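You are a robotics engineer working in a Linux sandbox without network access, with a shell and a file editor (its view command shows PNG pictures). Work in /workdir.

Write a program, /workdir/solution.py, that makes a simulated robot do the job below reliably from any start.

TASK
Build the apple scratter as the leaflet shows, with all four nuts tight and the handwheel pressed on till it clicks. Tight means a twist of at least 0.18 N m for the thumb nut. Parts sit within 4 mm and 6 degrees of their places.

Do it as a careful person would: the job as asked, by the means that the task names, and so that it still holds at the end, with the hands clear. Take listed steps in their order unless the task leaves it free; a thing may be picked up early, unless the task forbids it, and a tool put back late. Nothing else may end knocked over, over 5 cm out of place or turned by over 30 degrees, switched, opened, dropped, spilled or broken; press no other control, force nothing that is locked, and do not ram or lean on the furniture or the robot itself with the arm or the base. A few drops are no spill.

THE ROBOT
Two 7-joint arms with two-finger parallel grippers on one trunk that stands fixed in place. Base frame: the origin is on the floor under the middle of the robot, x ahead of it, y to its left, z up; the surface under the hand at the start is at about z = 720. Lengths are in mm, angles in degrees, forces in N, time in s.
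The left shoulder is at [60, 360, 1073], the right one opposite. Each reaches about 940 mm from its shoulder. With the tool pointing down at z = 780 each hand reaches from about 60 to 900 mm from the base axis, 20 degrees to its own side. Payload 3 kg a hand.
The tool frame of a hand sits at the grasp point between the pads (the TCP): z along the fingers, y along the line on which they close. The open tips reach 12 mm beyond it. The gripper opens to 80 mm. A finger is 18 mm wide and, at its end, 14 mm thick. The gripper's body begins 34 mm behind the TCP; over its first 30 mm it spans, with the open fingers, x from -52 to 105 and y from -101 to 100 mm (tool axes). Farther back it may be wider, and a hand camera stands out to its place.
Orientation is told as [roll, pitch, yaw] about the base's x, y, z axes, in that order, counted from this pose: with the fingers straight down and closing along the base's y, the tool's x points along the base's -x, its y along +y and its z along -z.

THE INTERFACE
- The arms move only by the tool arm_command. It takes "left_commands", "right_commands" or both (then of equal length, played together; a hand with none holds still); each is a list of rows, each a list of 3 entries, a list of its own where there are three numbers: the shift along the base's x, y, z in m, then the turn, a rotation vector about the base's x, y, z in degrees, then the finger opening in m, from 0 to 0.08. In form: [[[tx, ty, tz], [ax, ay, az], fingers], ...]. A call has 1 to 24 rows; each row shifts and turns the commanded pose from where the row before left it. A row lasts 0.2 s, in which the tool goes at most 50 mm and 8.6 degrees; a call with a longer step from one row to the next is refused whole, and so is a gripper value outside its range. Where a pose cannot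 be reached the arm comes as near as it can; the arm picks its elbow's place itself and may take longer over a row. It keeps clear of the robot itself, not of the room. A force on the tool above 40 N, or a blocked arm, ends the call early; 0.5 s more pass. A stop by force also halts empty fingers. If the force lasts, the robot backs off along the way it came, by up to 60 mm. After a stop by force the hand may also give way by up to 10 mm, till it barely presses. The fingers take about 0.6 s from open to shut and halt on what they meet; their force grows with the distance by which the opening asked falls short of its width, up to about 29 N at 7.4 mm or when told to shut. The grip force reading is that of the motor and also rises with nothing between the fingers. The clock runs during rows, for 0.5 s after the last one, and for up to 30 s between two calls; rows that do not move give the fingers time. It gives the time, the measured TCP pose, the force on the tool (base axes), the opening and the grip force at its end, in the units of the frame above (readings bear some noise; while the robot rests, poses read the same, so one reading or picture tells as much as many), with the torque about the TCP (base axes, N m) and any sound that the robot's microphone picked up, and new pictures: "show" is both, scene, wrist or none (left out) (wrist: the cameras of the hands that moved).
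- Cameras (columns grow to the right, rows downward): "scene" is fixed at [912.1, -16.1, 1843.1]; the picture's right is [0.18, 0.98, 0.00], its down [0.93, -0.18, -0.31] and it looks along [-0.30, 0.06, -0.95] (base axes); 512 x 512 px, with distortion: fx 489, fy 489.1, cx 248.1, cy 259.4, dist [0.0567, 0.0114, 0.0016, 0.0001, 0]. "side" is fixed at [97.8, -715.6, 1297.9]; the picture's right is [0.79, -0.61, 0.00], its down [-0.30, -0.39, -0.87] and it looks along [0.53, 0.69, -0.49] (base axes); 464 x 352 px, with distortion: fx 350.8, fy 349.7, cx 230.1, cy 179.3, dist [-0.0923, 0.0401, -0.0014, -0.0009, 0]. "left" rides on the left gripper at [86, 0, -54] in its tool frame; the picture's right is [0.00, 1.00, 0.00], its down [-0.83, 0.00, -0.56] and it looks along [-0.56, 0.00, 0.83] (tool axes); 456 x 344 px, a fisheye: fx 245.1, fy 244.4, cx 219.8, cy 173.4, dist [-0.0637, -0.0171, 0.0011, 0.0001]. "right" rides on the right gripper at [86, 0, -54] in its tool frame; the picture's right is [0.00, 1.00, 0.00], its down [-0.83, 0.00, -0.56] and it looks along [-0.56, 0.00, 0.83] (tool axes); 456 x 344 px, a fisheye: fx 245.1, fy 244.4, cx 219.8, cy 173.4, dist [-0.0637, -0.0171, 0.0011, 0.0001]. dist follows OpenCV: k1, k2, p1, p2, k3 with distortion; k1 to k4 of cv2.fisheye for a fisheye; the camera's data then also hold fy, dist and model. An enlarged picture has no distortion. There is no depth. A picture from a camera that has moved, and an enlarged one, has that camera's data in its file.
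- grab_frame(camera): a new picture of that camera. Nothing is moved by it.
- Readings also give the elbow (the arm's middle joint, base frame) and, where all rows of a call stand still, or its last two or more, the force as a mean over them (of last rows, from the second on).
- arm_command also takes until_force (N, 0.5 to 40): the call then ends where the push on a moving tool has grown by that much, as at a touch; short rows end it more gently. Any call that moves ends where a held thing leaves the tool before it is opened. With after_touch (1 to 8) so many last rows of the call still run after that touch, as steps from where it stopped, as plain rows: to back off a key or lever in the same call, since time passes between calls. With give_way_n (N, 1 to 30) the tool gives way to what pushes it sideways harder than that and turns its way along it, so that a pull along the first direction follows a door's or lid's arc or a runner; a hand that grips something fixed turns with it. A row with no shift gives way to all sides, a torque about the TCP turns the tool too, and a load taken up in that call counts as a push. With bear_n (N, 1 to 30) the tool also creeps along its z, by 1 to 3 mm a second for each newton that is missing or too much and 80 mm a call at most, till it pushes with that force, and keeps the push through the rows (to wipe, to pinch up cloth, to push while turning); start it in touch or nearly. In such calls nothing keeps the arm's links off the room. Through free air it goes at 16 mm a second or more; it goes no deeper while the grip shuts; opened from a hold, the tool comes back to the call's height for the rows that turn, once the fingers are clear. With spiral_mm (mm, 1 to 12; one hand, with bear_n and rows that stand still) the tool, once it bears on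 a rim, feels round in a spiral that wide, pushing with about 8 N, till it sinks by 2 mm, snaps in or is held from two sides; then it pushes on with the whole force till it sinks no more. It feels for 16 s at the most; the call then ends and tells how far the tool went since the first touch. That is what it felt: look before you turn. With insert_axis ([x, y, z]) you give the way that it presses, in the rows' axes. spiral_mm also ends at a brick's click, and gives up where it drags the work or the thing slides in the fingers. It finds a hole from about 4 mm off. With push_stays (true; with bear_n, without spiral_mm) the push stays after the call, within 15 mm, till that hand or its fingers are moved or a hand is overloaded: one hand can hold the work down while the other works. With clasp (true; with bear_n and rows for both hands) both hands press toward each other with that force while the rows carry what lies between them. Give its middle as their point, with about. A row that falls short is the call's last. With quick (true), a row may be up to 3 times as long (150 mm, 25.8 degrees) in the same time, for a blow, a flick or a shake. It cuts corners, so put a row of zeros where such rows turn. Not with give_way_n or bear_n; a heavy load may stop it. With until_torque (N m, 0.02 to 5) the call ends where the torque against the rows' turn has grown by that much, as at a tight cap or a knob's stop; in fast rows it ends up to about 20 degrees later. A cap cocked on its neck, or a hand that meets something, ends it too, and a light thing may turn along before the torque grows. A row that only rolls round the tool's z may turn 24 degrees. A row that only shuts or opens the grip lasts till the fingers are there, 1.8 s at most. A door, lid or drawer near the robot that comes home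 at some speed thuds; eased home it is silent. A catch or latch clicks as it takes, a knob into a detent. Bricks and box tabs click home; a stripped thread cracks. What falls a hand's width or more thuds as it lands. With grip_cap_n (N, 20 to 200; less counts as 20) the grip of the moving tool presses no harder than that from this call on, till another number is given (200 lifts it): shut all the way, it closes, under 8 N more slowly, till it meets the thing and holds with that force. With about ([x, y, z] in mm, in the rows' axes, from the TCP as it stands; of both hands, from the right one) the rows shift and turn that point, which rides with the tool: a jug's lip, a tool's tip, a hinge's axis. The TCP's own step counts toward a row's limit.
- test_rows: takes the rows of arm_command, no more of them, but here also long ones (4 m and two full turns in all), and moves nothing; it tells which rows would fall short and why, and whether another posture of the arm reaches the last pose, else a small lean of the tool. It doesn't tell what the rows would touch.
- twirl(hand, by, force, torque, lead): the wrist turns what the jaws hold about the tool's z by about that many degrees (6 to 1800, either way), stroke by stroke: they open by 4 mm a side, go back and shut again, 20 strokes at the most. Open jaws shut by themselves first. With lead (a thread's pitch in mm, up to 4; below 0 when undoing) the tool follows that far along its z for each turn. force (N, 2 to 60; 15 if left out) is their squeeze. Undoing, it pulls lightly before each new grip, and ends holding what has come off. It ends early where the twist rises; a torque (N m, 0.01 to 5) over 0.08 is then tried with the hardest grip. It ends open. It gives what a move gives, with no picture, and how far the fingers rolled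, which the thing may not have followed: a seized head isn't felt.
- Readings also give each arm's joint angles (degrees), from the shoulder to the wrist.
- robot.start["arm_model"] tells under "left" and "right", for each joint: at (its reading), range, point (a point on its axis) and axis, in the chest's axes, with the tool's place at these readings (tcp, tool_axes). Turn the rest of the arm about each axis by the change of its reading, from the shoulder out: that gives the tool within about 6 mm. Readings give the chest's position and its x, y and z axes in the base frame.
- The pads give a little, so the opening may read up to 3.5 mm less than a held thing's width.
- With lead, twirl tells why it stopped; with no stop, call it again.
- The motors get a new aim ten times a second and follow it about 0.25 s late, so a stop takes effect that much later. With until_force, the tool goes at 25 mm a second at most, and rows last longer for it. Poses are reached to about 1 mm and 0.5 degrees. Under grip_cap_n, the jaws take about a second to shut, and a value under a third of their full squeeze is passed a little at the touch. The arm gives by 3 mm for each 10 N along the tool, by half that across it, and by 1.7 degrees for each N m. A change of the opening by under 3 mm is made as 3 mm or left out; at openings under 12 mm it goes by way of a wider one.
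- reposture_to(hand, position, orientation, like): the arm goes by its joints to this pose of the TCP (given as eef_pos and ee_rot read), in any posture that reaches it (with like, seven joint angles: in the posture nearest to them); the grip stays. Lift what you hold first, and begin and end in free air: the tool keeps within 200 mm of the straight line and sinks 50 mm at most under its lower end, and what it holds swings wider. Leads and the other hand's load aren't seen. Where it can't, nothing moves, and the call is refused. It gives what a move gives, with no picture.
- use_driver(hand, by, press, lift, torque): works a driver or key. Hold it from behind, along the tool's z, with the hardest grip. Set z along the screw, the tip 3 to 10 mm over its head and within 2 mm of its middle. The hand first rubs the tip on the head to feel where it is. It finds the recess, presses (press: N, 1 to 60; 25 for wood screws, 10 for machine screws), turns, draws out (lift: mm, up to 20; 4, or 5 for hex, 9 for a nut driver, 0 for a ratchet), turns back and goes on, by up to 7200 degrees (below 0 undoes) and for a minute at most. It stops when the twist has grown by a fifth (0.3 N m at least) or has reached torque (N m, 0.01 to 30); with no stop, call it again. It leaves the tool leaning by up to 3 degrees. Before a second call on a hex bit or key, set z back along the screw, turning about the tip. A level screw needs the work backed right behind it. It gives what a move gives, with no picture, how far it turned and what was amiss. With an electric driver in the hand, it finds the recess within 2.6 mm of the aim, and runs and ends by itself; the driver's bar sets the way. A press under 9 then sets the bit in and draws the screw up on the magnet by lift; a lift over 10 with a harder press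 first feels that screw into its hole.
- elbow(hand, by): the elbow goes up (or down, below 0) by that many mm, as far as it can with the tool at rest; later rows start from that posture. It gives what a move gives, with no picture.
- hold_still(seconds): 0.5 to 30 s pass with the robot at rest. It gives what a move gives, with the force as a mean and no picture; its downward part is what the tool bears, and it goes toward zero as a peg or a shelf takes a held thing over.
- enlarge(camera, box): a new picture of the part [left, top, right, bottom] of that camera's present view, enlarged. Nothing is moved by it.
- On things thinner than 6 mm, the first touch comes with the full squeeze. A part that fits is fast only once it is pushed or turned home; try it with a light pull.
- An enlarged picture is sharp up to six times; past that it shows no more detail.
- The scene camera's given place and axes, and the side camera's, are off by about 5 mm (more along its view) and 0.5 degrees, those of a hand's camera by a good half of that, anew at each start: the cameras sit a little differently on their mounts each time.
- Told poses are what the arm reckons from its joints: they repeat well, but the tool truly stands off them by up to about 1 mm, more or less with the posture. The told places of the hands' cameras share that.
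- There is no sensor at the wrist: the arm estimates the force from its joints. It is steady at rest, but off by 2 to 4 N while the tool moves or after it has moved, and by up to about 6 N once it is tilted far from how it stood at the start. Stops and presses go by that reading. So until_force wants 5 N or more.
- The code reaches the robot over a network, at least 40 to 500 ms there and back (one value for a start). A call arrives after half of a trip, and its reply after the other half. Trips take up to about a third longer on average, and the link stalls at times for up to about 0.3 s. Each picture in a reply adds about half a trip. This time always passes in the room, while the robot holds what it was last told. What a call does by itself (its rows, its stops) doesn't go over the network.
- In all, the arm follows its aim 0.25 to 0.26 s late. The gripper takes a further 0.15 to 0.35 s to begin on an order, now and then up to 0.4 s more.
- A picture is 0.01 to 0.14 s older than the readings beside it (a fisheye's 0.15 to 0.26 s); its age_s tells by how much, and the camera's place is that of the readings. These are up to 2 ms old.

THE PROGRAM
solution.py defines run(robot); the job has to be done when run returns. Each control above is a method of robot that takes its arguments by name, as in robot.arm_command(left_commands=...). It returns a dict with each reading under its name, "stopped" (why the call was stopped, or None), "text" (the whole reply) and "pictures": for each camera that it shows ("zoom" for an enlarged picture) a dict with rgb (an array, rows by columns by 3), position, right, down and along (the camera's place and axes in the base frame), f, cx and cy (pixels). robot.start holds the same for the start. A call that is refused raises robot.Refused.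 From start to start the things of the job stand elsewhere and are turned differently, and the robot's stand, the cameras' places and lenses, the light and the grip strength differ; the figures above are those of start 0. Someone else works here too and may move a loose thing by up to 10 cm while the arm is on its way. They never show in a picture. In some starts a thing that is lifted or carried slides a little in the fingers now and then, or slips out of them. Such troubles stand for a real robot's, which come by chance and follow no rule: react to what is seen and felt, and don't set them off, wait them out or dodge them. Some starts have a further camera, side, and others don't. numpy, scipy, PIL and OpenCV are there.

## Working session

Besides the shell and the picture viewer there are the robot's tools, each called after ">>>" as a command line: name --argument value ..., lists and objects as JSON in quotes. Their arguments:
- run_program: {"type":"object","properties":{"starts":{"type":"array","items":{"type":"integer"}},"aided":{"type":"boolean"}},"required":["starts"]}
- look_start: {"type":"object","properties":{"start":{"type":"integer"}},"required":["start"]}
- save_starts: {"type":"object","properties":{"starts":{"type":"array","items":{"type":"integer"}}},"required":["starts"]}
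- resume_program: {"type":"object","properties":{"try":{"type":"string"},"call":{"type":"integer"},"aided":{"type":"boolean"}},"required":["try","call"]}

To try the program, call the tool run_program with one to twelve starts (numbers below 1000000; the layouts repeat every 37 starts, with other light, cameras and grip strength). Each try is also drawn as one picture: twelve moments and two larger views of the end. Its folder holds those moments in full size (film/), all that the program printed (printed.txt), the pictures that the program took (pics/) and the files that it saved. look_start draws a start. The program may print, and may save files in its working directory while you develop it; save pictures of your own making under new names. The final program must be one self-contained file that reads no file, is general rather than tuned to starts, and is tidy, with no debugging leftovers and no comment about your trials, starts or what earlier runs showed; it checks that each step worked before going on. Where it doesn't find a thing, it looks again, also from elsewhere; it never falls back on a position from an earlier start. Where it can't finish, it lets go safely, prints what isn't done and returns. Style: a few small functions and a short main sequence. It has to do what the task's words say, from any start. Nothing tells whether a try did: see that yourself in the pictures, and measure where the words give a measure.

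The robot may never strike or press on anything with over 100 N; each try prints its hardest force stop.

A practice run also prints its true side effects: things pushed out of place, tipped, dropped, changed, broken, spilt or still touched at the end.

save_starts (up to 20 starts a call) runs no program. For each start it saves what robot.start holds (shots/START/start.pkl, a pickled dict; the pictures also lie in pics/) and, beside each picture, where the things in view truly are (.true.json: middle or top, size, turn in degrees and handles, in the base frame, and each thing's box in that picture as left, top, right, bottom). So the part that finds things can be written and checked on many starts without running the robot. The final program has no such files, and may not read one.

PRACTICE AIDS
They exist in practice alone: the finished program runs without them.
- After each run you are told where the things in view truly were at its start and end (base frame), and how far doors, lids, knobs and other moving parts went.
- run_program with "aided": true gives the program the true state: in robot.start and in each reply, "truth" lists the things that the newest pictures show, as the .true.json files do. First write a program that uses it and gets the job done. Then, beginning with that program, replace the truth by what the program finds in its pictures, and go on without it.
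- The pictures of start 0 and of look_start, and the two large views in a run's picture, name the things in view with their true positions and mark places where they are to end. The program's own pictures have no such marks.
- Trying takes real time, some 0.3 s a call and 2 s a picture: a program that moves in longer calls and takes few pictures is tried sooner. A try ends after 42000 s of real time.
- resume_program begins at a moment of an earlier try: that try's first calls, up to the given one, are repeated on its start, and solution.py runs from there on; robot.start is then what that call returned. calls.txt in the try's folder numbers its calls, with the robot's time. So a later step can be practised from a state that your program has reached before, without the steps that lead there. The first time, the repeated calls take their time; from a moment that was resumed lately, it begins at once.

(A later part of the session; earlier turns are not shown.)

```bash
cd /workdir; cat dev/g_plan.py
```

```text
# ---------------------------------------------------------------- planning

# The leaflet's steps, and the parts' places on the base, whose name plate is at -y.
STEPS = ('dish', 'cheek', 'cheek', 'bush', 'bush', 'board', 'board', 'drum', 'rail', 'rail', 'hopper',
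         'nut', 'nut', 'nut', 'nut', 'wheel')
SEATS = dict(dish=[pose(z=15)], cheek=[pose(60, 0, 20), pose(-60, 0, 20, yaw=180)],
             bush=[pose(x, 0, 94) for x in (60, -60)], board=[pose(0, y, 60) for y in (38, -38)], drum=[pose(z=113)],
             rail=[pose(x, 0, 120) for x in (60, -60)], hopper=[pose(z=142)],
             nut=[pose(x, y, 150, yaw=-90 * np.sign(y)) for x, y in RODS], wheel=[pose(89.5, 0, 113, pitch=90)])
HALF_TURNS = [pose(), pose(yaw=180)]
ALL_ROUND = [pose(yaw=yaw) for yaw in range(0, 360, 15)]
SYMMETRIES = dict(dish=HALF_TURNS, cheek=[pose()], bush=HALF_TURNS, board=HALF_TURNS, rail=HALF_TURNS, nut=ALL_ROUND,
                  drum=[pose(roll=roll) for roll in (0, 10, -10, 20, -20)], hopper=HALF_TURNS, wheel=[pose()])
SEAT_TURNS = {**SYMMETRIES, 'nut': [pose(yaw=yaw) for yaw in range(-30, 31, 15)], 'wheel': ALL_ROUND}

Move = collections.namedtuple('Move', 'score arm part hold tool goal seat', defaults=[None] * 4)


class Hold(collections.namedtuple('Hold', 'place yaw narrow width lean aside cant extra creep rest turn',
                                  defaults=(0, 0, 0, 0, 0, np.eye(4), 0))):
    """A way to hold a part that lies in the pose rest.

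    A lean turns the tool about the fingers' line; above zero it raises the camera. The hand may be aside and canted
    when it shuts, since the fingers then draw the part to their middle. It creeps along its x before it shuts, and
    turns the part about the fingers' line before it lays it down.
    """

    def pose(self):
        lean, (x, y, z) = np.radians(self.lean), self.place
        if self.cant:
            z = max(z, 13.5 + (self.opening / 2 + 14) * np.radians(abs(self.cant)))
        over = pose(x, y, z + 12 * np.cos(lean) + 9 * abs(np.sin(lean)) - 12, yaw=self.yaw)
        return inv(self.rest) @ over @ pose(np.clip(0.3 * self.lean, -6, 6), pitch=self.lean) @ DOWN

    def grasp(self):
        return self.pose @ pose(y=self.aside, roll=self.cant)

    @property
    def opening(self):
        return min(80, self.narrow + 2 * abs(self.aside))

    @property
    def cost(self):
        return self.extra + abs(self.lean) / 40 + abs(self.aside) / 48 + abs(self.cant) / 16

    def varied(self, yaw, lean, aside, cant):
        most = 4.5 if self.aside else 9
        return self._replace(yaw=self.yaw + yaw, lean=np.clip(self.lean + lean, -28, 48),
                             aside=np.clip(self.aside + aside, -24, 24) * bool(self.aside),
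                             cant=np.clip(self.cant + cant, -most, most))


def holds(places, yaws, opening, width, leans=(0,), slacks=((0, 0),), **more):
    return [Hold(place, yaw, opening, width, lean, *slack, **more)
            for place, yaw, lean, slack in itertools.product(places, yaws, leans, slacks)]


def righting(kind, angles, place, opening, width):
    """Holds that tip a small lying part most of the way over, and holds that only move it to where that can be done."""
    rest = lying(kind, *angles)
    return ([Hold(place, yaw, opening, width, lean, extra=-3, rest=rest, turn=75) for yaw, lean in ((0, -27), (180, 48))]
            + holds([place], [0, 180], opening, width, (0, 20, -20, 35), extra=10, rest=rest))


def upending(kind, angles, place, opening, width, leans=(0,), creep=0):
    """Holds that stand a long lying part on either of its ends; the place is told in the part's own axes."""
    rests = [pose(yaw=yaw) @ lying(kind, *angles) for yaw in (0, 180)]
    return [Hold((-place[0], carry(rest, (0, 0, place[1]))[1], place[2]), 0, opening, width, lean, creep=creep, rest=rest,
                 turn=90) for rest in rests for lean in leans]


# Holds by which a part can go into the scratter, and further ones by which it can be moved on the table.
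FITTING = dict(dish=holds([(-41.2, -22, 25)], [90], 24, 3) + holds([(-41.2, 22, 25)], [-90], 24, 3)
               + holds([(0, -61.2, 25)], [0, 180], 24, 3, extra=0.5),
               cheek=holds([(0, -23, 88)], [90], 30, 20) + holds([(0, 23, 88)], [-90], 30, 20),
               bush=holds([(0, 0, 23)], [90], 38, 26),
               board=holds([(0, 0, 70)], [0], 22, 8) + holds([(25, 0, 70)], [180], 22, 8, extra=5),
               drum=holds([(103, 0, 0)], [0], 30, 9.8, creep=5.3),
               rail=holds([(0, -56, 15)], [90], 32, 20) + holds([(0, -56, 15)], [-90], 32, 20, extra=1),
               hopper=holds([(0, 0, 50)], [0], 80, 77.5), nut=holds([(0, 0, 22)], [0], 38, 26.4),
               wheel=holds([(0, 0, 22.5)], [0, 20, -20, 40, -40], 40, 26))
LEANS = (0, 10, -10, 20, -20, 30, 40)
CANTS, ASIDES = [(0, 0), (0, 8), (0, -8)], list(itertools.product((24, -24), (0, 4, -4)))
FETCHING = dict(dish=holds([(-41.2, y, 25) for y in (-22, 0, 22)], [90, -90], 24, 3, LEANS[:5])
                + holds([(0, -61.2, 25)], [0, 180], 24, 3, LEANS[:5]),
                cheek=holds([(0, -23, 88), (0, 23, 88)], [90, -90], 30, 20, LEANS[:5])
                + upending('cheek', (-90, -90), (0, 39.25, 19), 80, 78.5)
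                + upending('cheek', (-90, 90), (0, 39.25, 19), 80, 78.5),
                bush=holds([(0, 0, 23)], [90], 38, 26, LEANS, CANTS) + holds([(0, 0, 19)], [90], 38, 26, LEANS, ASIDES, extra=1)
                + holds([(0, 0, 23)], [0], 44, 32, LEANS, CANTS, extra=1)
                + righting('bush', (0, -90), (-1, 0, 19), 44, 32) + righting('bush', (90, 0, -90), (-1, 0, 22), 38, 26)
                + righting('bush', (180, 0, -90), (0, 0, 17), 38, 26),
                board=upending('board', (90, 0), (60.5, 29.5, 14), 72, 59, creep=-4),
                drum=holds([(0, 0, 5)], [0, 180], 72, 56, LEANS[:5], extra=2),
                rail=[hold for y, extra in ((0, 0), (-45, 0.5), (-64, 1.5))
                      for hold in holds([(0, y, 15)], [90, -90], 32, 20, LEANS, CANTS + ASIDES, extra=extra)]
                + upending('rail', (-90, -90), (50, 11, 15), 34, 22, (0, -20)),
                hopper=FITTING['hopper'] + holds([(0, -35, 50)], [0, 180], 24, 5.2, LEANS[:5], extra=2),
                nut=holds([(0, 0, 21)], [0], 38, 26.4, LEANS, CANTS) + holds([(0, 0, 25)], [0], 38, 26.4, LEANS, CANTS, extra=1)
                + holds([(0, 0, 18)], [0], 38, 26.4, LEANS, ASIDES, extra=1)
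                + righting('nut', (0, -90), (-4, 0, 15.5), 38, 26.4) + righting('nut', (0, 180), (0, 0, 15.5), 38, 26.4),
                wheel=holds([(0, 0, 22.5)], range(0, 360, 20), 40, 26, LEANS + (47,))
                + [hold for a in range(0, 360, 72)
                   for hold in holds([carry(pose(yaw=a), (32, 0, 13.5))], [a, a + 180], 16, 7.4, LEANS + (47,), extra=2)])
ENOUGH, AMPLE = 2.0, 12.0
SPOTS = np.array(list(itertools.product(range(340, 740, 20), range(-520, 521, 20))), float)


def cloud(parts):
    return np.vstack([carry(part.pose, part.shape.skin) for part in parts])


def from_line(points, a, b):
    share = np.clip((points - a) @ (b - a) / ((b - a) @ (b - a) + 1e-9), 0, 1)
    return np.linalg.norm(points - a - share[:, None] * (b - a), axis=1)


def approach(tool):
    """The direction from which the hand comes to a part: from above, but a level hand from behind."""
    return EZ if tool[2, 2] < -0.5 else unit(-tool[:3, 2] * [1, 1, 0])


def freedom(arm, tool, posture=None):
    """How far the arm is from the end of its reach and of its joints' ranges, on the scale of a clearance."""
    wrist, _, _, (*_, swivel, bend, twist) = posture or arm.posture(tool)
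    spans = [np.linalg.norm(wrist + back * approach(tool) - arm.shoulder) for back in (0, 75)]
    return min((719 - spans[0]) / 2, (min(spans) - 222) / 2, (135 - abs(swivel)) / 3, abs(bend) + 40 - abs(swivel) / 2,
               (119 - twist) / 2, (twist + 209) / 2, (arm.side * tool[1, 3] + 260) / 6, AMPLE)


def limbs(tool, posture):
    """The ends and the radius of the flange, the wrist and the forearm."""
    knuckle = posture.wrist + 80 * posture.inward
    return (*carry(tool, [(0, 0, -150), (0, 0, -245)]), 48), (posture.wrist, knuckle, 60), (knuckle, posture.elbow, 50)


def room(arm, tool, opening, points, wanted=-np.inf):
    """The least clearance of hand and wrist from the points and the table, at the tool's pose and on the way there."""
    posture, way = arm.posture(tool), approach(tool)
    *tips, body = (carry(tool @ at, shape.corners)[:, 2].min() - TABLE for shape, at in gripper(opening))
    least = min(freedom(arm, tool, posture), body - 4, AMPLE * min(tips))
    if least < max(wanted, 0):
        return least if least >= 0 else least - AMPLE
    for (a, b, radius), back in itertools.product(limbs(tool, posture), (0,) if way[2] else (0, 75)):
        low = min(a[2], b[2])
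        gaps = from_line(points[points[:, 2] > low - radius - AMPLE] - back * way, a, b)
        least = min(least, gaps.min(initial=low - TABLE) - radius)
    points = points[np.abs(points - tool[:3, 3]).max(1) < 240]
    for back in (0, 20, 45, 80) if least >= wanted else ():
        local = carry(inv(tool), points - back * way)
        local = local[((local > [-70, -115, -150]) & (local < [125, 115, 25])).all(1)]
        for shape, at in gripper(opening) if len(local) else ():
            clearance = shape.distance(carry(inv(at), local)).min()
            least = min(least, clearance if clearance > 0 else clearance - AMPLE / 2)
    return least


def roomiest(arm, grasp, opening, where, turns, points, wanted=-np.inf):
    """The score and the pose of the turn that leaves most room; of equals, the one with the easiest posture."""
    best = -np.inf, where
    for turn in turns:
        tool = where @ turn @ grasp
        near = np.linalg.norm(tool[:3, 3] - 207 * tool[:3, 2] - arm.shoulder) < 812 and tool[2, 2] < 0.3
        if near or best[0] == wanted == -np.inf:
            way = approach(tool)
            strain = abs(arm.posture(tool).joints[6] + 20) / 600 + tilt(turn) / 10 + (1 - way[2]) * (1 - tool[2, 0]) * 3
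            strain += 4 * sum(np.abs(as_step(inv(tool) @ failed)).max() < 8 for failed in arm.failed)
            score = room(arm, tool, opening, points, max(wanted, best[0]) + strain) - strain
            best = max(best, (score, where @ turn), key=lambda option: option[0])
    return best


class Bench:
    """What stands where: the base, the (kind, pose on the base) built onto it, the loose parts and the fixtures."""

    def __init__(self, base, built=(), loose=(), fixed=()):
        self.base, self.built, self.loose, self.fixed = base, list(built), list(loose), list(fixed)
        self.thread = None  # how far the last nut has yet to go, till it is tight

    def copy(self):
        return Bench(self.base, self.built, self.loose, self.fixed)

    def things(self, but=None):
        built = [Part(kind, self.base @ at) for kind, at in [('base', np.eye(4))] + self.built]
        return built + self.fixed + [part for part in self.loose if part is not but]

    def bodies(self, but=None):
        return [part.body for part in self.things(but)]

    def around(self):
        """The bodies that may hide the scratter."""
        return [part.body for part in self.fixed + self.loose]

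    def scratter(self, spread=(2, 2, 0.7, 0.05, 0.05, 1)):
        return Item([(SHAPES[kind], at) for kind, at in [('base', np.eye(4))] + self.built], self.base, spread)

    def stand(self, where):
        self.base = pose(*where[:2, 3], np.clip(where[2, 3], TABLE - 1.5, TABLE + 1.5), yaw=heading(where))

    def free_seats(self, kind):
        taken = [at[:3, 3] for other, at in self.built if other == kind]
        return [seat for seat in SEATS[kind] if not any(np.linalg.norm(seat[:3, 3] - t) < 20 for t in taken)]

    def missing(self):
        """The kinds of the parts that are still to be fitted and whose place is not known."""
        wanted = collections.Counter(STEPS[len(self.built):])
        return list((wanted - collections.Counter(part.kind for part in self.loose)).elements())

    def way(self, kind):
        """The direction from which such a part goes into its seat."""
        return self.base[:3, 0] if kind == 'wheel' else EZ


def by_score(move):
    return move.score


def take(arm, part, hold, points, wanted=-np.inf, turns=None):
    """The best way to take the part up by this hold, as a move without a goal."""
    turns = turns or SYMMETRIES[part.kind]
    score, turned = roomiest(arm, hold.grasp, hold.opening, part.pose, turns, points, wanted + hold.cost)
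    if score - hold.cost > wanted:
        own = carry(inv(hold.grasp), part.shape.skin)
        if min(shape.distance(carry(inv(at), own)).min() for shape, at in gripper(hold.opening)) < -1.5:
            score = -np.inf
    return Move(score - hold.cost, arm, part, hold, turned @ hold.grasp)


def put(move, where, turns, points):
    """The score and the pose of the best way to leave the part of the move there."""
    return roomiest(move.arm, move.hold.pose, min(80, move.hold.width + 12), where, turns, points)


def best_fitting(arms, bench, parts):
    """The move with most room that takes one of the parts to a free seat; of equals, the shortest."""
    best, rank = None, -np.inf
    for part in parts:
        points = cloud(bench.things(but=part))
        moves = [take(arm, part, hold, points) for arm in arms for hold in FITTING[part.kind]]
        for move, seat in itertools.product(sorted(moves, key=by_score, reverse=True), bench.free_seats(part.kind)):
            if best is None or move.score + 0.1 * (move.score + AMPLE) > rank:
                score, goal = put(move, bench.base @ seat, SEAT_TURNS[part.kind], points)
                worth = min(score, move.score) + 0.1 * (score + move.score) - np.linalg.norm((goal - part.pose)[:2, 3]) / 200
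                if best is None or worth > rank:
                    best, rank = move._replace(score=min(score, move.score), goal=goal, seat=inv(bench.base) @ goal), worth
    return best


def eased(move, points):
    """The move with its hold varied at random, as far as that gains room."""
    turn = inv(move.part.pose) @ move.tool @ inv(move.hold.grasp)
    sizes = np.array([10 * (move.part.kind == 'nut'), 6, 8, 3])
    for step in np.random.default_rng(0).normal(size=(200, 4)) * np.geomspace(sizes + 1e-6, sizes / 10 + 1e-6, 200):
        move = max(move, take(move.arm, move.part, move.hold.varied(*step), points, move.score, [turn]), key=by_score)
    return move


def best_fetching(arms, bench, part):
    """The way with most room to take the part up by any hold."""
    points, best = cloud(bench.things(but=part)), {}
    for hold, arm in itertools.product(sorted(FETCHING[part.kind], key=lambda hold: hold.cost), arms):
        top = max([move.score for move in best.values()], default=-np.inf)
        if top < AMPLE - 2 - hold.cost and carry(part.pose, hold.rest[2, :3])[2] > part.pose[2, 3] + 0.7:
            family = arm, bool(hold.aside), hold.lean < 0
            known = best.get(family, Move(-2 * AMPLE, None, part))
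            best[family] = max(known, take(arm, part, hold, points, top if top > ENOUGH else known.score), key=by_score)
    moves = sorted(best.values(), key=by_score, reverse=True) + [Move(-np.inf, None, part)]
    if moves[0].score < ENOUGH and part.kind in ('nut', 'bush', 'rail') and tilt(part.pose) < 45:
        moves += [eased(move, points) for move in moves[:4] if move.arm]
    return max(moves, key=by_score)


def free_spots(bench, part, lay):
    """Poses on the table for the part, laid like that; those well clear of everything and near the scratter first."""
    tree, low = cKDTree(cloud(bench.things(but=part))[:, :2]), carry(lay, part.shape.skin)[:, :2]
    footprint = low[np.unique((low / 20).round(), axis=0, return_index=True)[1]]
    yaws = np.arange(0, 360, 45)
    prints = np.array([SPOTS[:, None] + footprint @ pose(yaw=-yaw)[:2, :2] for yaw in yaws])
    gaps = tree.query(prints)[0].min(2)
    worth = np.minimum(gaps, 100) - 0.1 * np.linalg.norm(SPOTS - bench.base[:2, 3], axis=1)
    worth[(gaps < 25) | (prints[..., 0].min(2) < 315) | (np.abs(prints[..., 1]).max(2) > 560)] = -np.inf
    while worth.max() > -np.inf:
        turn, spot = np.unravel_index(worth.argmax(), worth.shape)
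        yield pose(*SPOTS[spot], TABLE, yaw=yaws[turn]) @ lay
        worth[turn, np.linalg.norm(SPOTS - SPOTS[spot], axis=1) < 70] = -np.inf


def prospect(arms, bench, part):
    """How much room there is for what has to be done next with the part."""
    score = best_fitting(arms, bench, [part]).score + 3
    return score if score > 0 or tilt(part.pose) < 45 else best_fetching(arms, bench, part).score - ENOUGH


def laid_out(arms, bench, move, later):
    """How well the part can be laid down where it is easy to go on with, and the move with that goal."""
    part, hold, then = move.part, move.hold, later.copy()
    then.loose.remove(part)
    points, best = cloud(bench.things(but=part)), (-np.inf, move)
    for spot in itertools.islice(free_spots(bench, part, lowered(part.shape, pose(pitch=hold.turn) @ hold.rest)), 240):
        score, goal = put(move, spot, [np.eye(4)], points)
        if score > max(best[0] + 0.3, 0):
            score = min(score, prospect(arms, then, Part(part.kind, settled(part.shape, goal))))
            best = max(best, (score, move._replace(goal=goal)), key=lambda option: option[0])
        if best[0] > AMPLE / 2:
            break
    return best


def awkward(arms, bench):
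    """The moves that will lack room in their turn, each with the bench of that time."""
    bench = bench.copy()
    for kind in STEPS[len(bench.built):]:
        move = best_fitting(arms, bench, [part for part in bench.loose if part.kind == kind])
        if move:
            if move.score < ENOUGH:
                yield move, bench.copy()
            bench.loose.remove(move.part)
            bench.built.append((kind, move.seat))


def next_move(arms, bench):
    """Lays out a part that lies awkwardly, if this is a good time for it; else fits the leaflet's next part."""
    fetches = [(best_fetching(arms, bench, direct.part), direct, later) for direct, later in awkward(arms, bench)]
    for move, direct, later in sorted(fetches, key=lambda entry: -entry[0].score):
        if move.score > max(direct.score, -AMPLE / 2) and (
                move.score >= ENOUGH or move.score >= best_fetching(arms, later, move.part).score - 0.5):
            score, move = laid_out(arms, bench, move, later)
            if score > max(direct.score + 3, 0):
                return move
    kind = STEPS[len(bench.built)]
    move = best_fitting(arms, bench, [part for part in bench.loose if part.kind == kind])
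    if not move or move.score < -AMPLE / 2:
        raise Trouble(f'no way to take a {kind} to its place')
    return move
```

```bash
cd /workdir; cat dev/h_look.py dev/i_act.py
```

```text
# ---------------------------------------------------------------- looking round

def withdraw(arm, height=1010):
    """Backs the hand out the way it came, then lifts it above everything."""
    if arm.way[2] < 1:
        arm.go(pose(*70 * arm.way) @ arm.tool, pace=15)
    arm.way = EZ
    if arm.tool[2, 3] < height:
        arm.must_go(arm.over(arm.tool, height), within=25, pace=30, rest=0)


def park(arm):
    goal = pose(400, 480 * arm.side, 1080) @ DOWN
    if arm.off(goal) > 10:
        withdraw(arm)
        arm.opening = 80
        arm.must_go(goal, within=10, pace=48)
        arm.straighten()


def alone(arms, arm):
    """Gets the other arm out of this one's way."""
    park(arms[arms[0] is arm])
    withdraw(arm, 0)
    return arm


def views_from(arm, stations):
    withdraw(arm)
    arm.opening, views = 80, []
    for station in stations:
        arm.must_go(arm.over(station @ DOWN, 0), within=40, pace=48, rest=3)
        views.append(arm.look())
        arm.straighten()
    return views


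def tour(arms, attempt):
    """Pictures of the whole bench; each attempt looks from other places."""
    yaw, ahead = ((0, 0), (-150, 20), (-70, 50), (70, 50))[attempt % 4]
    return [view for arm in arms for view in views_from(alone(arms, arm), [
        pose(x + ahead, arm.side * y, 1080, yaw=arm.side * yaw) for x, y in ((360, 430), (640, 430), (640, 110), (360, 110))])]


def calibrate(arms, base):
    """Both cameras look down on the base from four sides, which tells how they sit on their mounts."""
    views = [view for arm in arms[::-1] for view in views_from(alone(arms, arm), [
        pose(*base[:2, 3], 1010, yaw=arm.side * yaw) for yaw in (80, 0, -80, -160)])]
    item = single('base', base, (3, 3, 0, 0, 0, 3))
    refine(views, [item], (), [arm.mount_error for arm in arms], rounds=(5, 4, 3, 2, 1.5, 1, 0.7))
    return item.where, views


def by_name_plate(arm, base):
    """The base's pose, turned so that the bright name plate lies at -y."""
    for turned in sorted((base, base @ pose(yaw=180)), key=lambda where: abs(carry(where, (0, -190, 0))[0] - 470)):
        views_from(arm, [turned @ pose(0, -190, 290, yaw=90)])
        view = arm.look(carry(turned, [(-82, -105, 0), (82, -105, 20)]))
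        middle, ends = (view.sample(carry(turned, np.stack(np.meshgrid(x, -105, np.arange(7, 16)), -1)[0]))[..., 1].mean()
                        for x in (np.arange(-36, 37), np.r_[-78:-52, 53:79]))
        if middle + 6 > 1.3 * (ends + 6):
            return turned
        if middle + 6 < 1.15 * (ends + 6):
            return turned @ pose(yaw=180)
    raise Trouble('the name plate was not made out')


def add_loose(bench, part):
    """Notes a part, and the stand that it is in."""
    bench.loose.append(part)
    in_stand = part.kind in STANDS and abs(part.pose[2, 3] - TABLE - LOOKS[part.kind].rest[2, 3]) < 3 and tilt(part.pose) < 3
    if in_stand and not any(other.kind == STANDS[part.kind] and np.linalg.norm((other.pose - part.pose)[:3, 3]) < 15
                            for other in bench.fixed):
        bench.fixed.append(Part(STANDS[part.kind], part.pose))


def first_survey(arms):
    for attempt in range(4):
        views = tour(arms, attempt)
        for base in find('base', 1, views, []):
            where, close = calibrate(arms, base.pose)
            bench = Bench(by_name_plate(arms[0], where))
            bench.fixed = find('leaflet', 1, views + close, bench.things())
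            for kind in LOOKS:
                for part in find(kind, STEPS.count(kind), views + close, bench.things()) if kind in STEPS else ():
                    add_loose(bench, part)
            if bench.missing():
                survey(arms, bench, attempt + 1)
            return bench
    raise Trouble('the base was not found')


def guesses(bench, kind, views):
    """Where the colours suggest such a part, in any rest, on the table or on the scratter; best first."""
    over = (np.abs(carry(inv(bench.base), on_bench(BENCH, 0))[..., :2]) < (85, 108)).all(-1)
    tops = {20} | {dict(cheek=120, rail=142, hopper=150).get(other, 20) for other, _ in bench.built}
    seat = [(LOOKS[kind], SEATS[kind][0][2, 3] - LOOKS[kind].rest[2, 3], over)] * (kind == STEPS[len(bench.built)] != 'wheel')
    trials = [(look, top, over if top else True) for look in all_looks(kind) for top in {0} | tops] + seat
    found = [guess for look, top, region in trials
             for guess in itertools.islice(candidates(kind, look, views, bench.things(), top, region), 1 if top else 3)]
    return sorted(found, key=lambda guess: -guess.score)


def close_views(arms, kind, place):
    """Enlarged pictures of the place from three sides."""
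    arm, size = alone(arms, arms[int(place[1] < 0)]), SHAPES[kind].size + 15
    box, views = place + list(itertools.product((-size, size), (-size, size), (0, size))), []
    for yaw in (70, -40, -150):
        views_from(arm, [pose(*place[:2], 1010, yaw=arm.side * yaw) @ pose(x=-80)])
        views.append(arm.look(box))
    return views


def best_fit(bench, kind, guesses, views):
    """The fit that lies best on the edges; a part that does not lie flat gets to tilt."""
    others = bench.bodies()
    items = [fit_turned(views, kind, guess, others, 8 * (guess.place[2, 3] > TABLE)) for guess in guesses]
    for item in sorted(items, key=lambda item: -item.match)[:3]:
        free = single(kind, item.where, (5, 5, 5, 8, 8, 5))
        refine(views, [free], others, rounds=(5, 4, 3, 2, 1.5, 1, 0.6))
        if free.match > item.match + 0.1 and carry(free.where, SHAPES[kind].corners)[:, 2].min() > TABLE - 2.5:
            items.append(free)
    return max(items, key=lambda item: item.match * min(1, item.seen / 0.6))


def note(bench, part):
    """Takes a part that was found for built if it sits in its seat, else for loose."""
    for seat, turn in itertools.product(bench.free_seats(part.kind), SYMMETRIES[part.kind]):
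        step = as_step(inv(bench.base @ seat) @ part.pose @ turn)
        nut = part.kind == 'nut'
        if part.kind == STEPS[len(bench.built)] and (np.abs(step) < (3, 3, 8.5 if nut else 3, 4, 4, 8 if nut else 4)).all():
            bench.built.append((part.kind, seat))
            bench.thread = max(0, step[2] - 1) if nut else None
            return
    add_loose(bench, part)


def recover(arms, bench, kind, views):
    """Looks closely at the likeliest places of a missing part, till it is made out."""
    left = guesses(bench, kind, views)
    for _ in range(3 if left else 0):
        place = left[0].place[:3, 3]
        near = [np.linalg.norm(guess.place[:2, 3] - place[:2]) < 15 + 0.6 * SHAPES[kind].size for guess in left]
        item = best_fit(bench, kind, itertools.compress(left, near), close_views(arms, kind, place))
        left = [guess for guess, used in zip(left, near) if not used]
        if item.match > SURE and not any(overlap(Part(kind, item.where), other) for other in bench.things()):
            return note(bench, Part(kind, item.where))
        if not left:
            return


def survey(arms, bench, attempt):
    """Looks the bench over anew, and from elsewhere too while something is missing."""
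    views = []
    for more in range(2):
        views += tour(arms, attempt + more)
        scratter = bench.scratter(FLAT)
        search(views, scratter, [], np.array([12, 12, 0, 0, 0, 4]), 1.5)
        refine(views, [scratter], rounds=(2, 1))
        bench.stand(scratter.pose)
        for kind in bench.missing():
            recover(arms, bench, kind, views)
        if not bench.missing():
            return


# ---------------------------------------------------------------- taking and placing parts

# How far from its seat a part first meets the scratter.
ENTRY = dict(dish=5, cheek=141, bush=26, board=60, drum=36, rail=41, hopper=19, nut=11, wheel=20.5)
THREAD_TOP, PITCH = 7.3, 1.25


class Load:
    """A part in the fingers: its pose in the tool's frame, the gap that it leaves, and where it came from."""

    def __init__(self, kind, grip, gap, home):
        self.kind, self.shape, self.grip, self.gap, self.home = kind, SHAPES[kind], grip, gap, home


def sight(arm, part, others):
    """Measures from close by where the part lies. Small parts look much alike in all rests, so they must match well."""
    view, size = arm.look(carry(part.pose, part.shape.corners)), part.shape.size
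    turns = part.kind != 'nut' or abs(part.pose[2, 2]) < 0.9
    item = single(part.kind, part.pose, (3, 3, 0.3, 0, 0, 3 * turns))
    search([view], item, others, np.array([6, 6, 0, 0, 0, min(12, 300 / size) * turns]))
    item.guess = item.pose
    refine([view], [item], others)
    if item.match < (0.65 if size < 30 and tilt(part.pose) < 1 else SURE):
        raise Trouble(f'the {part.kind} is not where it was')
    part.pose = item.where


def check_grip(arm):
    if arm.opening or abs(arm.read('finger_gap') - arm.load.gap) > min(3.5, arm.load.gap / 2):
        kind, arm.load = arm.load.kind, None
        raise Trouble(f'the {kind} is not in the fingers')


def feel(arm, others):
    """Measures how the load lies in the fingers; tells by how much it has slid."""
    check_grip(arm)
    load, tool = arm.load, arm.tool
    view = arm.look(carry(tool @ load.grip, load.shape.corners))
    still, slid = (Item([(load.shape, load.grip)], tool, (2, 1, 2, 0.5, 3, 0.7)) for _ in range(2))
    search([view], slid, others, np.array([7, 0, 5, 0, 9, 0]), 1.0)
    slid.guess = slid.pose
    for item in (still, slid):
        refine([view], [item], others, rounds=(2, 1, 0.5))
    shift = inv(tool) @ (slid if slid.match > still.match + 0.02 else still).pose
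    load.grip = shift @ load.grip
    return np.abs(as_step(shift)).max()


def back_off(arm, distance, **options):
    arm.must_go(pose(*distance * arm.way) @ arm.tool, **options)


def descend(arm, tool):
    """Comes to the pose, feeling for anything in the way; tells whether it got there."""
    before = pose(*22 * arm.way) @ tool
    for _ in range(2):
        if not arm.go(before, until_force=8):
            arm.settle(before, 0.5)
            if not arm.go(tool, pace=4, rest=2, until_force=7) or arm.off(tool) < 2.5:
                return True
        back_off(arm, 8)
    return False


def pick(bench, move):
    arm, part, hold = move.arm, move.part, move.hold
    grasp, arm.opening = inv(part.pose) @ move.tool, hold.opening
    arm.failed.append(move.tool)
    travel(arm, bench, pose(*70 * approach(move.tool)) @ move.tool)
    arm.way = approach(move.tool)
    bench.loose.remove(part)
    sight(arm, part, bench.bodies())
    tool = part.pose @ grasp
    if not (arm.reaches(tool) and descend(arm, tool)):
        raise Trouble(f'the hand does not get at the {part.kind}')
    if hold.creep:
        arm.fingers(hold.width + 4.2)
        arm.go(tool @ pose(x=hold.creep), pace=2, rest=2)
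    gap = arm.fingers(0)
    if not hold.width - min(9, 0.7 * hold.width) < gap < hold.width + 3:
        arm.fingers(hold.opening)
        raise Trouble(f'the fingers missed the {part.kind}')
    arm.failed.pop()
    arm.load, arm.way = Load(part.kind, inv(arm.tool) @ tool @ inv(hold.pose), gap, tool @ inv(hold.pose)), EZ
    back_off(arm, 25, pace=8, rest=3)
    feel(arm, bench.bodies())


def release(arm):
    arm.fingers(min(80, arm.load.gap + 13))
    arm.load = None


def lay_down(arm, bench, where):
    """Puts the load on the table, or back into its stand."""
    load = arm.load
    travel(arm, bench, raised(where, 32) @ inv(load.grip))
    feel(arm, bench.bodies())
    arm.settle(raised(where, 22) @ inv(load.grip), 0.6)
    if not arm.go(raised(where, 4) @ inv(load.grip), pace=4, rest=0, until_force=6):
        arm.go(raised(where, -2) @ inv(load.grip), pace=1, until_force=6)
    release(arm)
    arm.way, part = approach(arm.tool), Part(load.kind, settled(load.shape, where))
    back_off(arm, 70, pace=20, rest=3)
    arm.way = EZ
    sight(arm, part, bench.bodies())
    bench.loose.append(part)


def over_seat(arm, bench, seat, height):
    """The tool's pose that holds the load so far out of its seat."""
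    return pose(*height * bench.way(arm.load.kind)) @ bench.base @ seat @ inv(arm.load.grip)


def off_seat(arm, bench, seat):
    return (arm.tool @ arm.load.grip - bench.base @ seat)[:3, 3] @ bench.way(arm.load.kind)


def aim(arm, bench, seat, height, ranges=None):
    """Holds the load before its seat and measures both the load and the scratter in one picture."""
    arm.settle(over_seat(arm, bench, seat, height))
    view, load = arm.look(), arm.load
    scratter, held = bench.scratter(), Item([(load.shape, load.grip)], arm.tool, (0.7, 0.3, 0.7, 0.1, 1, 0.3))
    if ranges:
        search([view], scratter, bench.around() + held.bodies, np.array(ranges), 1.0)
        scratter.guess = scratter.pose
    refine([view], [scratter, held], bench.around(), rounds=(2, 1, 0.6))
    if scratter.match < SURE:
        raise Trouble('the scratter is not where it was')
    bench.stand(scratter.pose)
    load.grip = inv(arm.tool) @ held.pose @ load.grip


def insert(arm, bench, seat):
    """Takes the load into its seat; where it lands on a rim, tries again a little aside or feels for the hole."""
    kind, others = arm.load.kind, bench.bodies()
    entry, end = ENTRY[kind], dict(nut=THREAD_TOP, wheel=4).get(kind, 0)
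    travel(arm, bench, over_seat(arm, bench, seat, entry + (55 if kind == 'wheel' else 20)))
    arm.way = bench.way(kind)
    feel(arm, others)
    aim(arm, bench, seat, entry + 15, (6, 6, 0, 0, 0, 2))
    for aside in ((0, 0), (0, 0), (0.6, 0), (-0.6, 0), (0, 0.6), (0, -0.6)):
        aim(arm, bench, seat, entry + 5)
        aim(arm, bench, seat, entry + 5)
        target = seat @ pose(*aside)
        arm.settle(over_seat(arm, bench, target, entry + 3))
        stopped = arm.go(over_seat(arm, bench, target, entry - 4), pace=2, rest=2, until_force=6)
        if kind == 'nut' and off_seat(arm, bench, seat) > end + 2:
            arm.send([arm.tool] * 4, bear_n=8, spiral_mm=3)
        elif not stopped and feel(arm, others) < 2:
            arm.go(pose(*(end - 3 - off_seat(arm, bench, seat)) * arm.way) @ arm.tool, pace=5, until_force=8)
        feel(arm, others)
        if off_seat(arm, bench, seat) < end + 2:
            return
        back_off(arm, entry + 5 - off_seat(arm, bench, seat), until_force=15)
        feel(arm, others)
    raise Trouble(f'the {kind} does not go in')


def leave(arm):
    """Lets go of the fitted part and draws back."""
    release(arm)
    back_off(arm, 70, pace=15, rest=3)
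    arm.way = EZ


def confirm(arm, bench, kind, seat):
    """Looks whether the part sits in its place."""
    scratter, item = bench.scratter(), single(kind, bench.base @ seat, (2, 2, 2, 1, 1, 1))
    refine([arm.look()], [scratter, item], bench.around(), rounds=(2, 1, 0.6))
    step = as_step(inv(scratter.pose @ seat) @ item.where)
    if item.match < 0.7 * SURE or np.linalg.norm(step[:3]) > 3.8 or np.linalg.norm(step[3:]) > 5:
        raise Trouble(f'the {kind} does not sit in its place')


# ---------------------------------------------------------------- nuts and handwheel

def on_nut(bench, seat, height, yaw):
    """The tool's pose on a nut that is so high above its seat; at yaw 0 the camera is on the outer side."""
    return bench.base @ pose(*seat[:2, 3], seat[2, 3] + height + 23, yaw=yaw - 90 * np.sign(seat[1, 3])) @ DOWN


def window(arm, bench, seat):
    """The yaws from which and to which the hand can turn the nut, clear of the funnel."""
    yaws = [yaw for yaw in range(45, -46, -5) if freedom(arm, on_nut(bench, seat, 0, yaw)) > 1.5]
    return (yaws[0], yaws[-1]) if yaws else (0, 0)


def start_nut(arm, bench, seat):
    """Turns the held nut onto the first thread and lets go of it."""
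    now = as_step(inv(on_nut(bench, seat, 0, 0)) @ arm.tool)[5]
    turn = max(0, -window(arm, bench, seat)[1] - now)
    arm.go(arm.tool @ pose(yaw=turn))
    release(arm)
    bench.thread = THREAD_TOP - PITCH * turn / 360


def nut_height(arm, bench, seat, expected):
    """Measures where the scratter stands, and how high the nut stands above its seat."""
    view = arm.look(carry(bench.base @ seat, list(itertools.product((-26, 26), (-26, 26), (-16, 32)))))
    rest = Bench(bench.base, bench.built[:-1]).scratter((1.5, 1.5, 0.5, 0.05, 0.05, 0.3))
    refine([view], [rest], [(SHAPES['nut'], bench.base @ raised(seat, expected))], rounds=(2, 1, 0.5))
    nut = single('nut', rest.pose @ raised(seat, expected), (0.4, 0.4, 2, 0, 0, 0))
    search([view], nut, rest.bodies, np.array([0.5, 0.5, 4, 0, 0, 0]), 0.5)
    nut.guess = nut.pose
    refine([view], [nut], rest.bodies)
    if nut.match < SURE:
        raise Trouble('the nut is not on its rod')
    bench.stand(rest.pose)
    return (nut.where - rest.pose @ seat)[2, 3]


def strokes(sweep):
    """Rows that grip the nut, turn it, let go, turn back and follow it down."""
    zero, turns = [0, 0, 0], [[0, 0, sweep / 4]] * 4
    return ([[zero, zero, 0]] + [[zero, np.negative(turn).tolist(), 0] for turn in turns] + [[zero, zero, 0.034]]
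            + [[zero, turn, 0.034] for turn in turns] + [[[0, 0, -PITCH * sweep / 360e3], zero, 0.034]])


def run_down(arm, bench, seat, first, last):
    """Turns the nut down by quick strokes till it is nearly home."""
    for turn in itertools.count():
        arm.settle(on_nut(bench, seat, bench.thread, first), 1.0)
        if turn % 4 == 0:
            nut_height(arm, bench, seat, bench.thread)
        count = min(2, int((bench.thread - 0.4) / (PITCH * (first - last) / 360)))
        if count < 1:
            return
        arm.link.call('arm_command', **{arm.name + '_commands': strokes(first - last) * count})
        bench.thread -= count * PITCH * (first - last) / 360


def tighten(arms, bench):
    """Runs the last nut down, twists it tight and looks whether it is home."""
    seat = bench.built[-1][1]
    arm = alone(arms, max(arms, key=lambda arm: np.subtract(*window(arm, bench, seat)) + 35 * (arm.tool[2, 3] < 950)))
    first, last = window(arm, bench, seat)
    arm.opening = 34
    if np.linalg.norm((arm.tool - on_nut(bench, seat, bench.thread, 0))[:3, 3]) > 10:
        travel(arm, bench, on_nut(bench, seat, 40, first))
        arm.must_go(on_nut(bench, seat, bench.thread, first), until_force=8)
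    run_down(arm, bench, seat, first, last)
    for _ in range(40):
        reply = arm.link.call('twirl', hand=arm.name, by=min(60, first - last), lead=PITCH, torque=0.3)
        arm.settle(on_nut(bench, seat, 0, first), 1.0)
        if 'torque asked for' in str(reply['stopped']) and nut_height(arm, bench, seat, 0) < 2:
            arm.must_go(raised(arm.tool, 40), pace=15)
            bench.thread = None
            return
    raise Trouble('the nut does not get tight')


def back_up(arm, bench):
    """Sets the open fingertips against the cheek opposite the handwheel."""
    points, way = cloud(bench.things()), -bench.base[:3, 0]
    tools = [bench.base @ pose(-70, 0, 110, pitch=-lean) @ pose(z=12, yaw=yaw) @ DOWN
             for lean in (60, 50, 70, 40) for yaw in (0, 180)]
    tool = max(tools, key=lambda tool: room(arm, pose(*20 * way) @ tool, 40, points))
    arm.opening = 40
    travel(arm, bench, pose(*50 * way) @ tool)
    arm.way = way
    arm.must_go(pose(*16 * way) @ tool, pace=10, rest=2)
    arm.go(pose(*2 * way) @ tool, pace=2, until_force=5)


def close_in(arms, distance):
    """Moves both hands toward what lies between them; the one that only backs it goes less far."""
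    rows = {arm.name + '_commands': arm.rows([pose(*-distance * (1 if arm.load else 0.65) * arm.way) @ arm.tool] * 4)
            for arm in arms}
    return arms[0].link.call('arm_command', **rows)['stopped']


def press_wheel(arms, arm, bench):
    """Presses the wheel on against the other hand, a little harder each time, till it clicks."""
    other, link, depth = arms[arms[0] is arm], arm.link, 0
    link.sounds = ''
    back_up(other, bench)
    while 'snap' not in link.sounds and depth < 40 and abs(np.dot(arm.read('force'), arm.way)) < 36:
        depth += 1.5
        if close_in(arms, 1.5):
            depth = 0
            break
    close_in(arms, -depth - 2)
    withdraw(other)
    if 'snap' not in link.sounds:
        raise Trouble('the handwheel did not click')
```

```bash
cd /workdir; for s in 15 26 22; do echo == $s; cut -c1-260 runs/023_start$s/log.txt | grep -v '^  File\|^    ' | head -40; done; cat /tmp/steps.py
```

```text
== 15
[15 22s]       drift -32 -> -0 z 1080 [-19. -34.  -0. 150.  -0.  64. -19.] [-19. -34.   0. 150.  -0.  64. -19.]
[42 66s]       drift 28 -> -0 z 1009 [ 26.  25.  -0.  93.   0.  62. 105.] [ 25.  25.   0.  93.   0.  62. 105.]
[51 81s]    #1 calibrate [-3.6   1.34  0.    0.    0.   -0.28] m=0.72/5.20 [ 0.15 -3.39 -0.96  0.03  0.15  0.25] [-0.95  0.84  1.82 -0.18  0.26 -0.01]
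[55 88s] FOUND [] built 0 base (667.0 71.3 720.6 | 0.0 -0.0 -93.7) hopper(686,-287,160) cheek(645,254,90) cheek(655,199,-95) dish(525,434,93) board(649,310,-0) board(649,349,-0) drum(842,274,-90) rail(711,-64,93) rail(507,-203,148) wheel(946,-246,151) bush(466
[57 107s]       drift -32 -> -0 z 1080 [-19. -34.  -0. 150.   0.  64. -19.] [-20. -34.   0. 150.   0.  64. -20.]
[57 107s] SABOTAGE nut 0 98.52217173942455
[62 116s]    #2 sight [ 0.08  1.39  0.05  0.   -0.   -0.  ] m=0.84/0.50
[69 127s]    #3 feel gap 26.6 [ 0.59  0.38 -0.78 -0.   -0.15  0.  ] m=0.91/0.35 [ 0.77  0.39 -0.92 -0.01 -0.14  0.  ] m=0.91/0.35
[73 140s]    drop from (381.0 -472.7 825.3 | -179.1 81.5 161.4)
[74 142s]       arm_command in ['sabotage', 'fingers'] STOP None heard thud, thud, thud, thud F [2.2, 0.9, -1.2] T [0.15, 0.51, -0.18] at [400.6, -480.1, 821.3]
[75 143s]       arm_command in ['sabotage', 'must_go'] STOP None heard thud F [1.9, -0.9, 3.8] T [-0.17, -0.01, -0.23] at [437.6, -493.7, 815.8]
[76 145s] SABOTAGE bush 55 0
[82 156s]    #4 sight [-0.25  1.34  0.14 -0.    0.   -0.38] m=0.87/0.37
[88 166s]    #5 feel gap 25.8 [ 1.2   0.77 -1.07 -0.03 -0.5   0.06] m=0.88/0.29 [ 1.69  0.72 -1.36 -0.07 -0.41  0.1 ] m=0.89/0.28
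[89 171s] REFUSED reposture_to it found no way there; nothing moved
[89 171s] REFUSED reposture_to it found no way there; nothing moved
[89 171s] REFUSED reposture_to it found no way there; nothing moved
[89 171s]       drift 56 -> 56 z 786 [-72.  37.  56. 168.  -8. -10. -27.] [   8.   12.    0.  157.  100.   28. -103.]
[91 175s]       reposture_to in ['_st2', 'straighten'] STOP stopped (right hand): the force on the tool passed its limit at 40 N (the readings are from after the stop); the commanded pose is now the measured one heard None F [5.9, 0.1, -8.9] T [0.64, 0.5, -0.1
[92 176s]       reposture_to in ['_st2', 'straighten'] STOP stopped (right hand): the force on the tool passed its limit at 40 N (the readings are from after the stop); the commanded pose is now the measured one heard None F [-2.0, -0.8, -1.6] T [0.12, -0.07, 
[93 177s]       reposture_to in ['_st2', 'straighten'] STOP stopped (right hand): the force on the tool passed its limit at 40 N (the readings are from after the stop); the commanded pose is now the measured one heard None F [-3.4, -1.0, 1.1] T [0.02, 0.15, -0
[93 177s]       drift 63 -> 56 z 806 [-109.   48.   56.  153.    8.   33.  -43.] [-39.  19.   0. 146.  62.  61. -74.]
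[94 179s]    drop from (404.3 -461.9 784.6 | 0.8 55.1 -108.9)
[100 194s]       drift 133 -> -0 z 1080 [-19. -34.  -0. 150.  -1.  64. -19.] [-20. -34.   0. 150.  -0.  64. -19.]
[100 194s] SABOTAGE cheek 35 0
[106 206s]    #6 sight [-0.93  0.17  0.23  0.    0.    0.16] m=0.87/0.31
[116 224s]    #7 feel gap 19.9 [ 0.49  0.42 -0.8   0.01 -0.41 -0.05] m=0.83/0.19 [ 0.54  0.41 -0.84  0.01 -0.39 -0.05] m=0.83/0.19
[121 240s]    drop from (364.5 242.1 739.7 | -0.3 -34.9 154.7)
[124 245s] SABOTAGE drum 0 0
[130 257s]    #8 sight [-0.19  0.82 -0.   -0.    0.    0.07] m=0.69/0.28
[138 269s]    #9 feel gap 9.2 [ 0.77 -0.48 -0.1  -0.   -1.23 -0.22] m=0.69/0.11 [ 2.09 -0.32 -0.32  0.   -0.74 -0.25] m=0.70/0.11
[141 281s]    drop from (318.0 191.9 765.5 | 0.1 -0.6 -32.4)
[142 284s]       arm_command in ['sabotage', 'fingers'] STOP None heard thud F [-0.4, 1.6, -0.9] T [-0.26, -0.07, -0.01] at [401.3, 138.8, 767.0]
[158 308s]       drift -32 -> -0 z 1079 [-19. -34.  -0. 150.   0.  64. -20.] [-20. -34.   0. 150.   0.  64. -20.]
[168 320s]    #10 survey [ 0.11  0.04 -0.12  0.    0.    0.07] m=0.70/5.42
[168 320s] CRASH Traceback (most recent call last):
TypeError: 'NoneType' object is not iterable

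== 26
[15 26s]       drift -32 -> -1 z 1079 [-19. -34.  -1. 150.  -0.  64. -19.] [-19. -34.   0. 150.   0.  64. -19.]
[51 96s]    #1 calibrate [-0.68  5.11  0.    0.   -0.    0.08] m=0.70/5.22 [-1.18 -0.26  1.73  0.16  0.1  -0.01] [ 2.51 -1.24 -1.61 -0.19  0.33  0.16]
[55 104s] FOUND [] built 0 base (683.9 -38.1 718.5 | 0.0 0.0 -91.1) hopper(693,-376,14) cheek(648,163,92) cheek(593,85,-97) dish(403,177,74) board(650,209,0) board(651,249,0) drum(841,174,-90) rail(529,-183,178) rail(704,-164,88) wheel(941,-370,144) bush(797,-
[58 126s]       drift -29 -> -1 z 1080 [-19. -34.  -1. 150.  -1.  64. -19.] [-19. -34.   0. 150.  -0.  64. -20.]
[58 126s] SABOTAGE bush 55 0
[61 132s]    #2 sight [ 0.66 -0.67 -0.1   0.    0.    2.07] m=0.91/0.36
[68 145s]    #3 feel gap 25.9 [ 0.21  0.14  0.52 -0.26 -0.38  0.07] m=0.90/0.31 [ 0.16  0.13  0.55 -0.26 -0.39  0.07] m=0.90/0.31
[70 151s]       reposture_to in ['_st2', 'straighten'] STOP stopped (right hand): the force on the tool passed its limit at 40 N (the readings are from after the stop); the commanded pose is now the measured one heard None F [-0.3, 3.5, 1.3] T [-0.77, -0.35, -
[71 153s]       reposture_to in ['_st2', 'straighten'] STOP stopped (right hand): the force on the tool passed its limit at 48 N (the readings are from after the stop); the commanded pose is now the measured one heard None F [3.2, 3.3, 2.5] T [-0.77, 0.01, -0.
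[72 155s]       reposture_to in ['_st2', 'straighten'] STOP stopped (right hand): the force on the tool passed its limit at 40 N (the readings are from after the stop); the commanded pose is now the measured one heard None F [1.6, 3.1, 2.2] T [-0.73, -0.26, -0
[72 155s]       drift 62 -> 53 z 808 [-98.  36.  53. 156.  28.  31. -59.] [-39.  19.   0. 147.  62.  61. -74.]
[73 158s]    drop from (406.4 -459.8 782.7 | 0.2 55.9 -109.3)
[79 171s]       drift 55 -> -0 z 1080 [-19. -34.  -0. 150.  -0.  64. -20.] [-19. -34.   0. 150.   0.  64. -20.]
[79 171s] SABOTAGE board 30 0
[83 180s]    #4 sight [ 0.14  0.38 -0.02  0.    0.   -0.27] m=0.87/0.35
[89 191s]    #5 feel gap 8.0 [ 0.26 -0.03  0.5  -0.1   0.38 -0.39] m=0.95/0.41 [ 0.14 -0.02  0.76 -0.1   0.46 -0.4 ] m=0.95/0.41
[93 202s]    drop from (399.2 395.2 736.5 | 30.1 0.6 0.4)
[109 230s]       drift -32 -> -0 z 1080 [-19. -34.  -0. 150.  -0.  64. -19.] [-20. -34.   0. 150.   0.  64. -20.]
[119 245s]    #6 survey [ 0.37 -0.42  0.86  0.    0.    0.14] m=0.67/5.61
[119 245s] CRASH Traceback (most recent call last):
TypeError: 'NoneType' object is not iterable

== 22
[17 27s]       drift -32 -> -0 z 1080 [-19. -34.  -0. 150.  -0.  64. -19.] [-19. -34.   0. 150.   0.  64. -20.]
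[44 74s]       drift -12 -> -12 z 1011 [ 53.  18. -12. 104.   5.  58. 118.] [ 41.  17.   0. 105.   0.  58. 121.]
[51 87s]    #1 calibrate [ 3.4   3.17  0.    0.    0.   -0.07] m=0.73/5.12 [ 1.09  0.19  0.   -0.46  0.31  0.24] [-0.13 -0.21  1.09 -0.35  0.26  0.1 ]
[56 95s] FOUND [] built 0 base (536.6 -53.6 720.0 | -0.0 0.0 -86.1) hopper(595,-445,35) cheek(537,138,108) cheek(584,67,-93) dish(407,330,118) board(550,211,0) board(550,250,0) drum(741,175,-91) rail(565,-240,92) rail(355,52,23) wheel(808,-344,128) bush(544,-2
[59 116s]       drift -39 -> -1 z 1081 [-19. -34.  -1. 150.  -0.  64. -19.] [-20. -34.   0. 150.  -0.  64. -19.]
[59 116s] SABOTAGE nut 0 81.13223736692876
[64 128s]    #2 sight [ 0.59  0.31 -0.02  0.   -0.   -0.  ] m=0.85/0.50
[70 138s]    #3 feel gap 26.6 [ 0.29  0.09 -0.07 -0.03 -0.22 -0.  ] m=0.94/0.34 [ 0.29  0.09 -0.07 -0.03 -0.22 -0.  ] m=0.94/0.34
[76 155s]    drop from (392.2 -500.5 806.9 | -1.2 80.7 69.3)
[79 160s] SABOTAGE bush 0 61.62087911176727
[83 168s]    #4 sight [-0.17 -0.45  0.03  0.    0.    0.37] m=0.86/0.37
[91 182s]    #5 feel gap 25.9 [ 0.16  0.21 -0.66 -0.05 -0.77  0.03] m=0.88/0.25 [ 0.3   0.21 -0.74 -0.04 -0.76  0.04] m=0.88/0.25
[93 189s]       drift -35 -> -0 z 805 [  4.  22.  -0. 144. -60.  65. -15.] [  4.  22.   0. 144. -60.  65. -15.]
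[95 192s]    drop from (393.2 -498.3 783.6 | -61.0 0.2 -19.2)
[98 197s] SABOTAGE rail 55 0
[103 207s]    #6 sight [ 1.09 -0.75  0.04  0.   -0.   -0.07] m=0.84/0.54
[109 217s]    #7 feel gap 20.0 [ 0.61  0.36  0.57 -0.03  0.08  0.17] m=0.93/0.25 [ 0.57  0.36  0.62 -0.02  0.02  0.16] m=0.93/0.25
[115 232s]    drop from (347.7 -322.9 812.6 | -0.6 54.9 99.8)
[122 248s] SABOTAGE board 30 0
[126 256s]    #8 sight [ 0.4   0.35  0.01  0.   -0.   -0.41] m=0.89/0.34
[132 266s]    #9 feel gap 8.0 [-0.5   0.4  -0.08  0.08  0.45  0.39] m=0.95/0.41 [-1.5   0.45  1.84  0.06  1.07  0.3 ] m=0.92/0.41
[145 329s] REFUSED reposture_to it found no way there; nothing moved
[145 329s] REFUSED reposture_to it found no way there; nothing moved
[145 329s] REFUSED reposture_to it found no way there; nothing moved
[145 329s]       drift 20 -> 20 z 824 [ -55.   18.   20.  144. -113.   -3.  -92.] [ -27.   13.    0.  161.  -21.  -15. -175.]
[146 333s] REFUSED reposture_to it found no way there; nothing moved
[146 333s] REFUSED reposture_to it found no way there; nothing moved
[146 333s] REFUSED reposture_to it found no way there; nothing moved
[146 333s]       drift 54 -> 54 z 816 [ -77.   40.   54.  135. -121.   22.    1.] [-11.  25.   0. 149.  -0. -24. -90.]
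[151 343s] TROUBLE in travel the left hand falls short
[151 343s] CRASH Traceback (most recent call last):
<run_path>.Trouble: the left hand falls short

During handling of the above exception, another exception occurred:

Traceback (most recent call last):
TypeError: 'NoneType' object is not iterable

import re,sys
for f in sys.argv[1:]:
    print('==',f); cur=''
    for l in open(f'/workdir/runs/{f}/log.txt'):
        m=re.match(r'\[(\d+) (\d+)s\] +(.*)',l)
        if not m: continue
        c,t,r=m.groups(); w=r.split()
        if w[0] in('FIT','STAGE','TIGHTEN'):
            if cur: print(cur)
            cur=f'{c} {t}s {w[0][0]} {w[1]} {w[2][0]} {w[4] if w[0]!="TIGHTEN" else ""}'
        elif w[0]=='TROUBLE': cur+=' !!'+r[8:]
        elif w[0][0]=='#':
            ms=re.findall(r'm=([\d.]+)',r); vs=[[float(x) for x in v.split()] for v in re.findall(r'\[([^\]]*)\]',r)]
            if w[1]=='sight': cur+=f' | sight {ms[0]}'
            if w[1]=='feel':
                k=int(float(ms[1])>float(ms[0])+.02); big=max(map(abs,vs[k])); cur+=f' f{ms[k][1:]}'+(f'({big:.1f})' if big>1.2 else '')
            if w[1]=='aim': cur+=f' a{ms[0][1:]}'+(f'({max(map(abs,vs[0])):.1f})' if max(map(abs,vs[0]))>1.5 else '')
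            if w[1]=='confirm': cur+=f' seen {ms[1]} '+' '.join('%.1f'%(b-a) for a,b in zip(vs[0][:3],vs[1][:3]))
        elif w[0] in('BEST','SPIRAL','drift','CRASH','REFUSED'): cur+=' {'+r[:70 if w[0]=='BEST' else 14 if w[0]!='REFUSED' else 60]+'}'
        elif w[0]=='off': cur+=' <%.1f>'%float(re.findall(r'\[([^\]]*)\]',r)[0].split()[2])
        elif 'STOP' in w and 'twirl' not in r: cur+=' S' if 'as much as was asked' in r else ' STOP:'+r[r.index('STOP')+5:][:70]
    print(cur)
```

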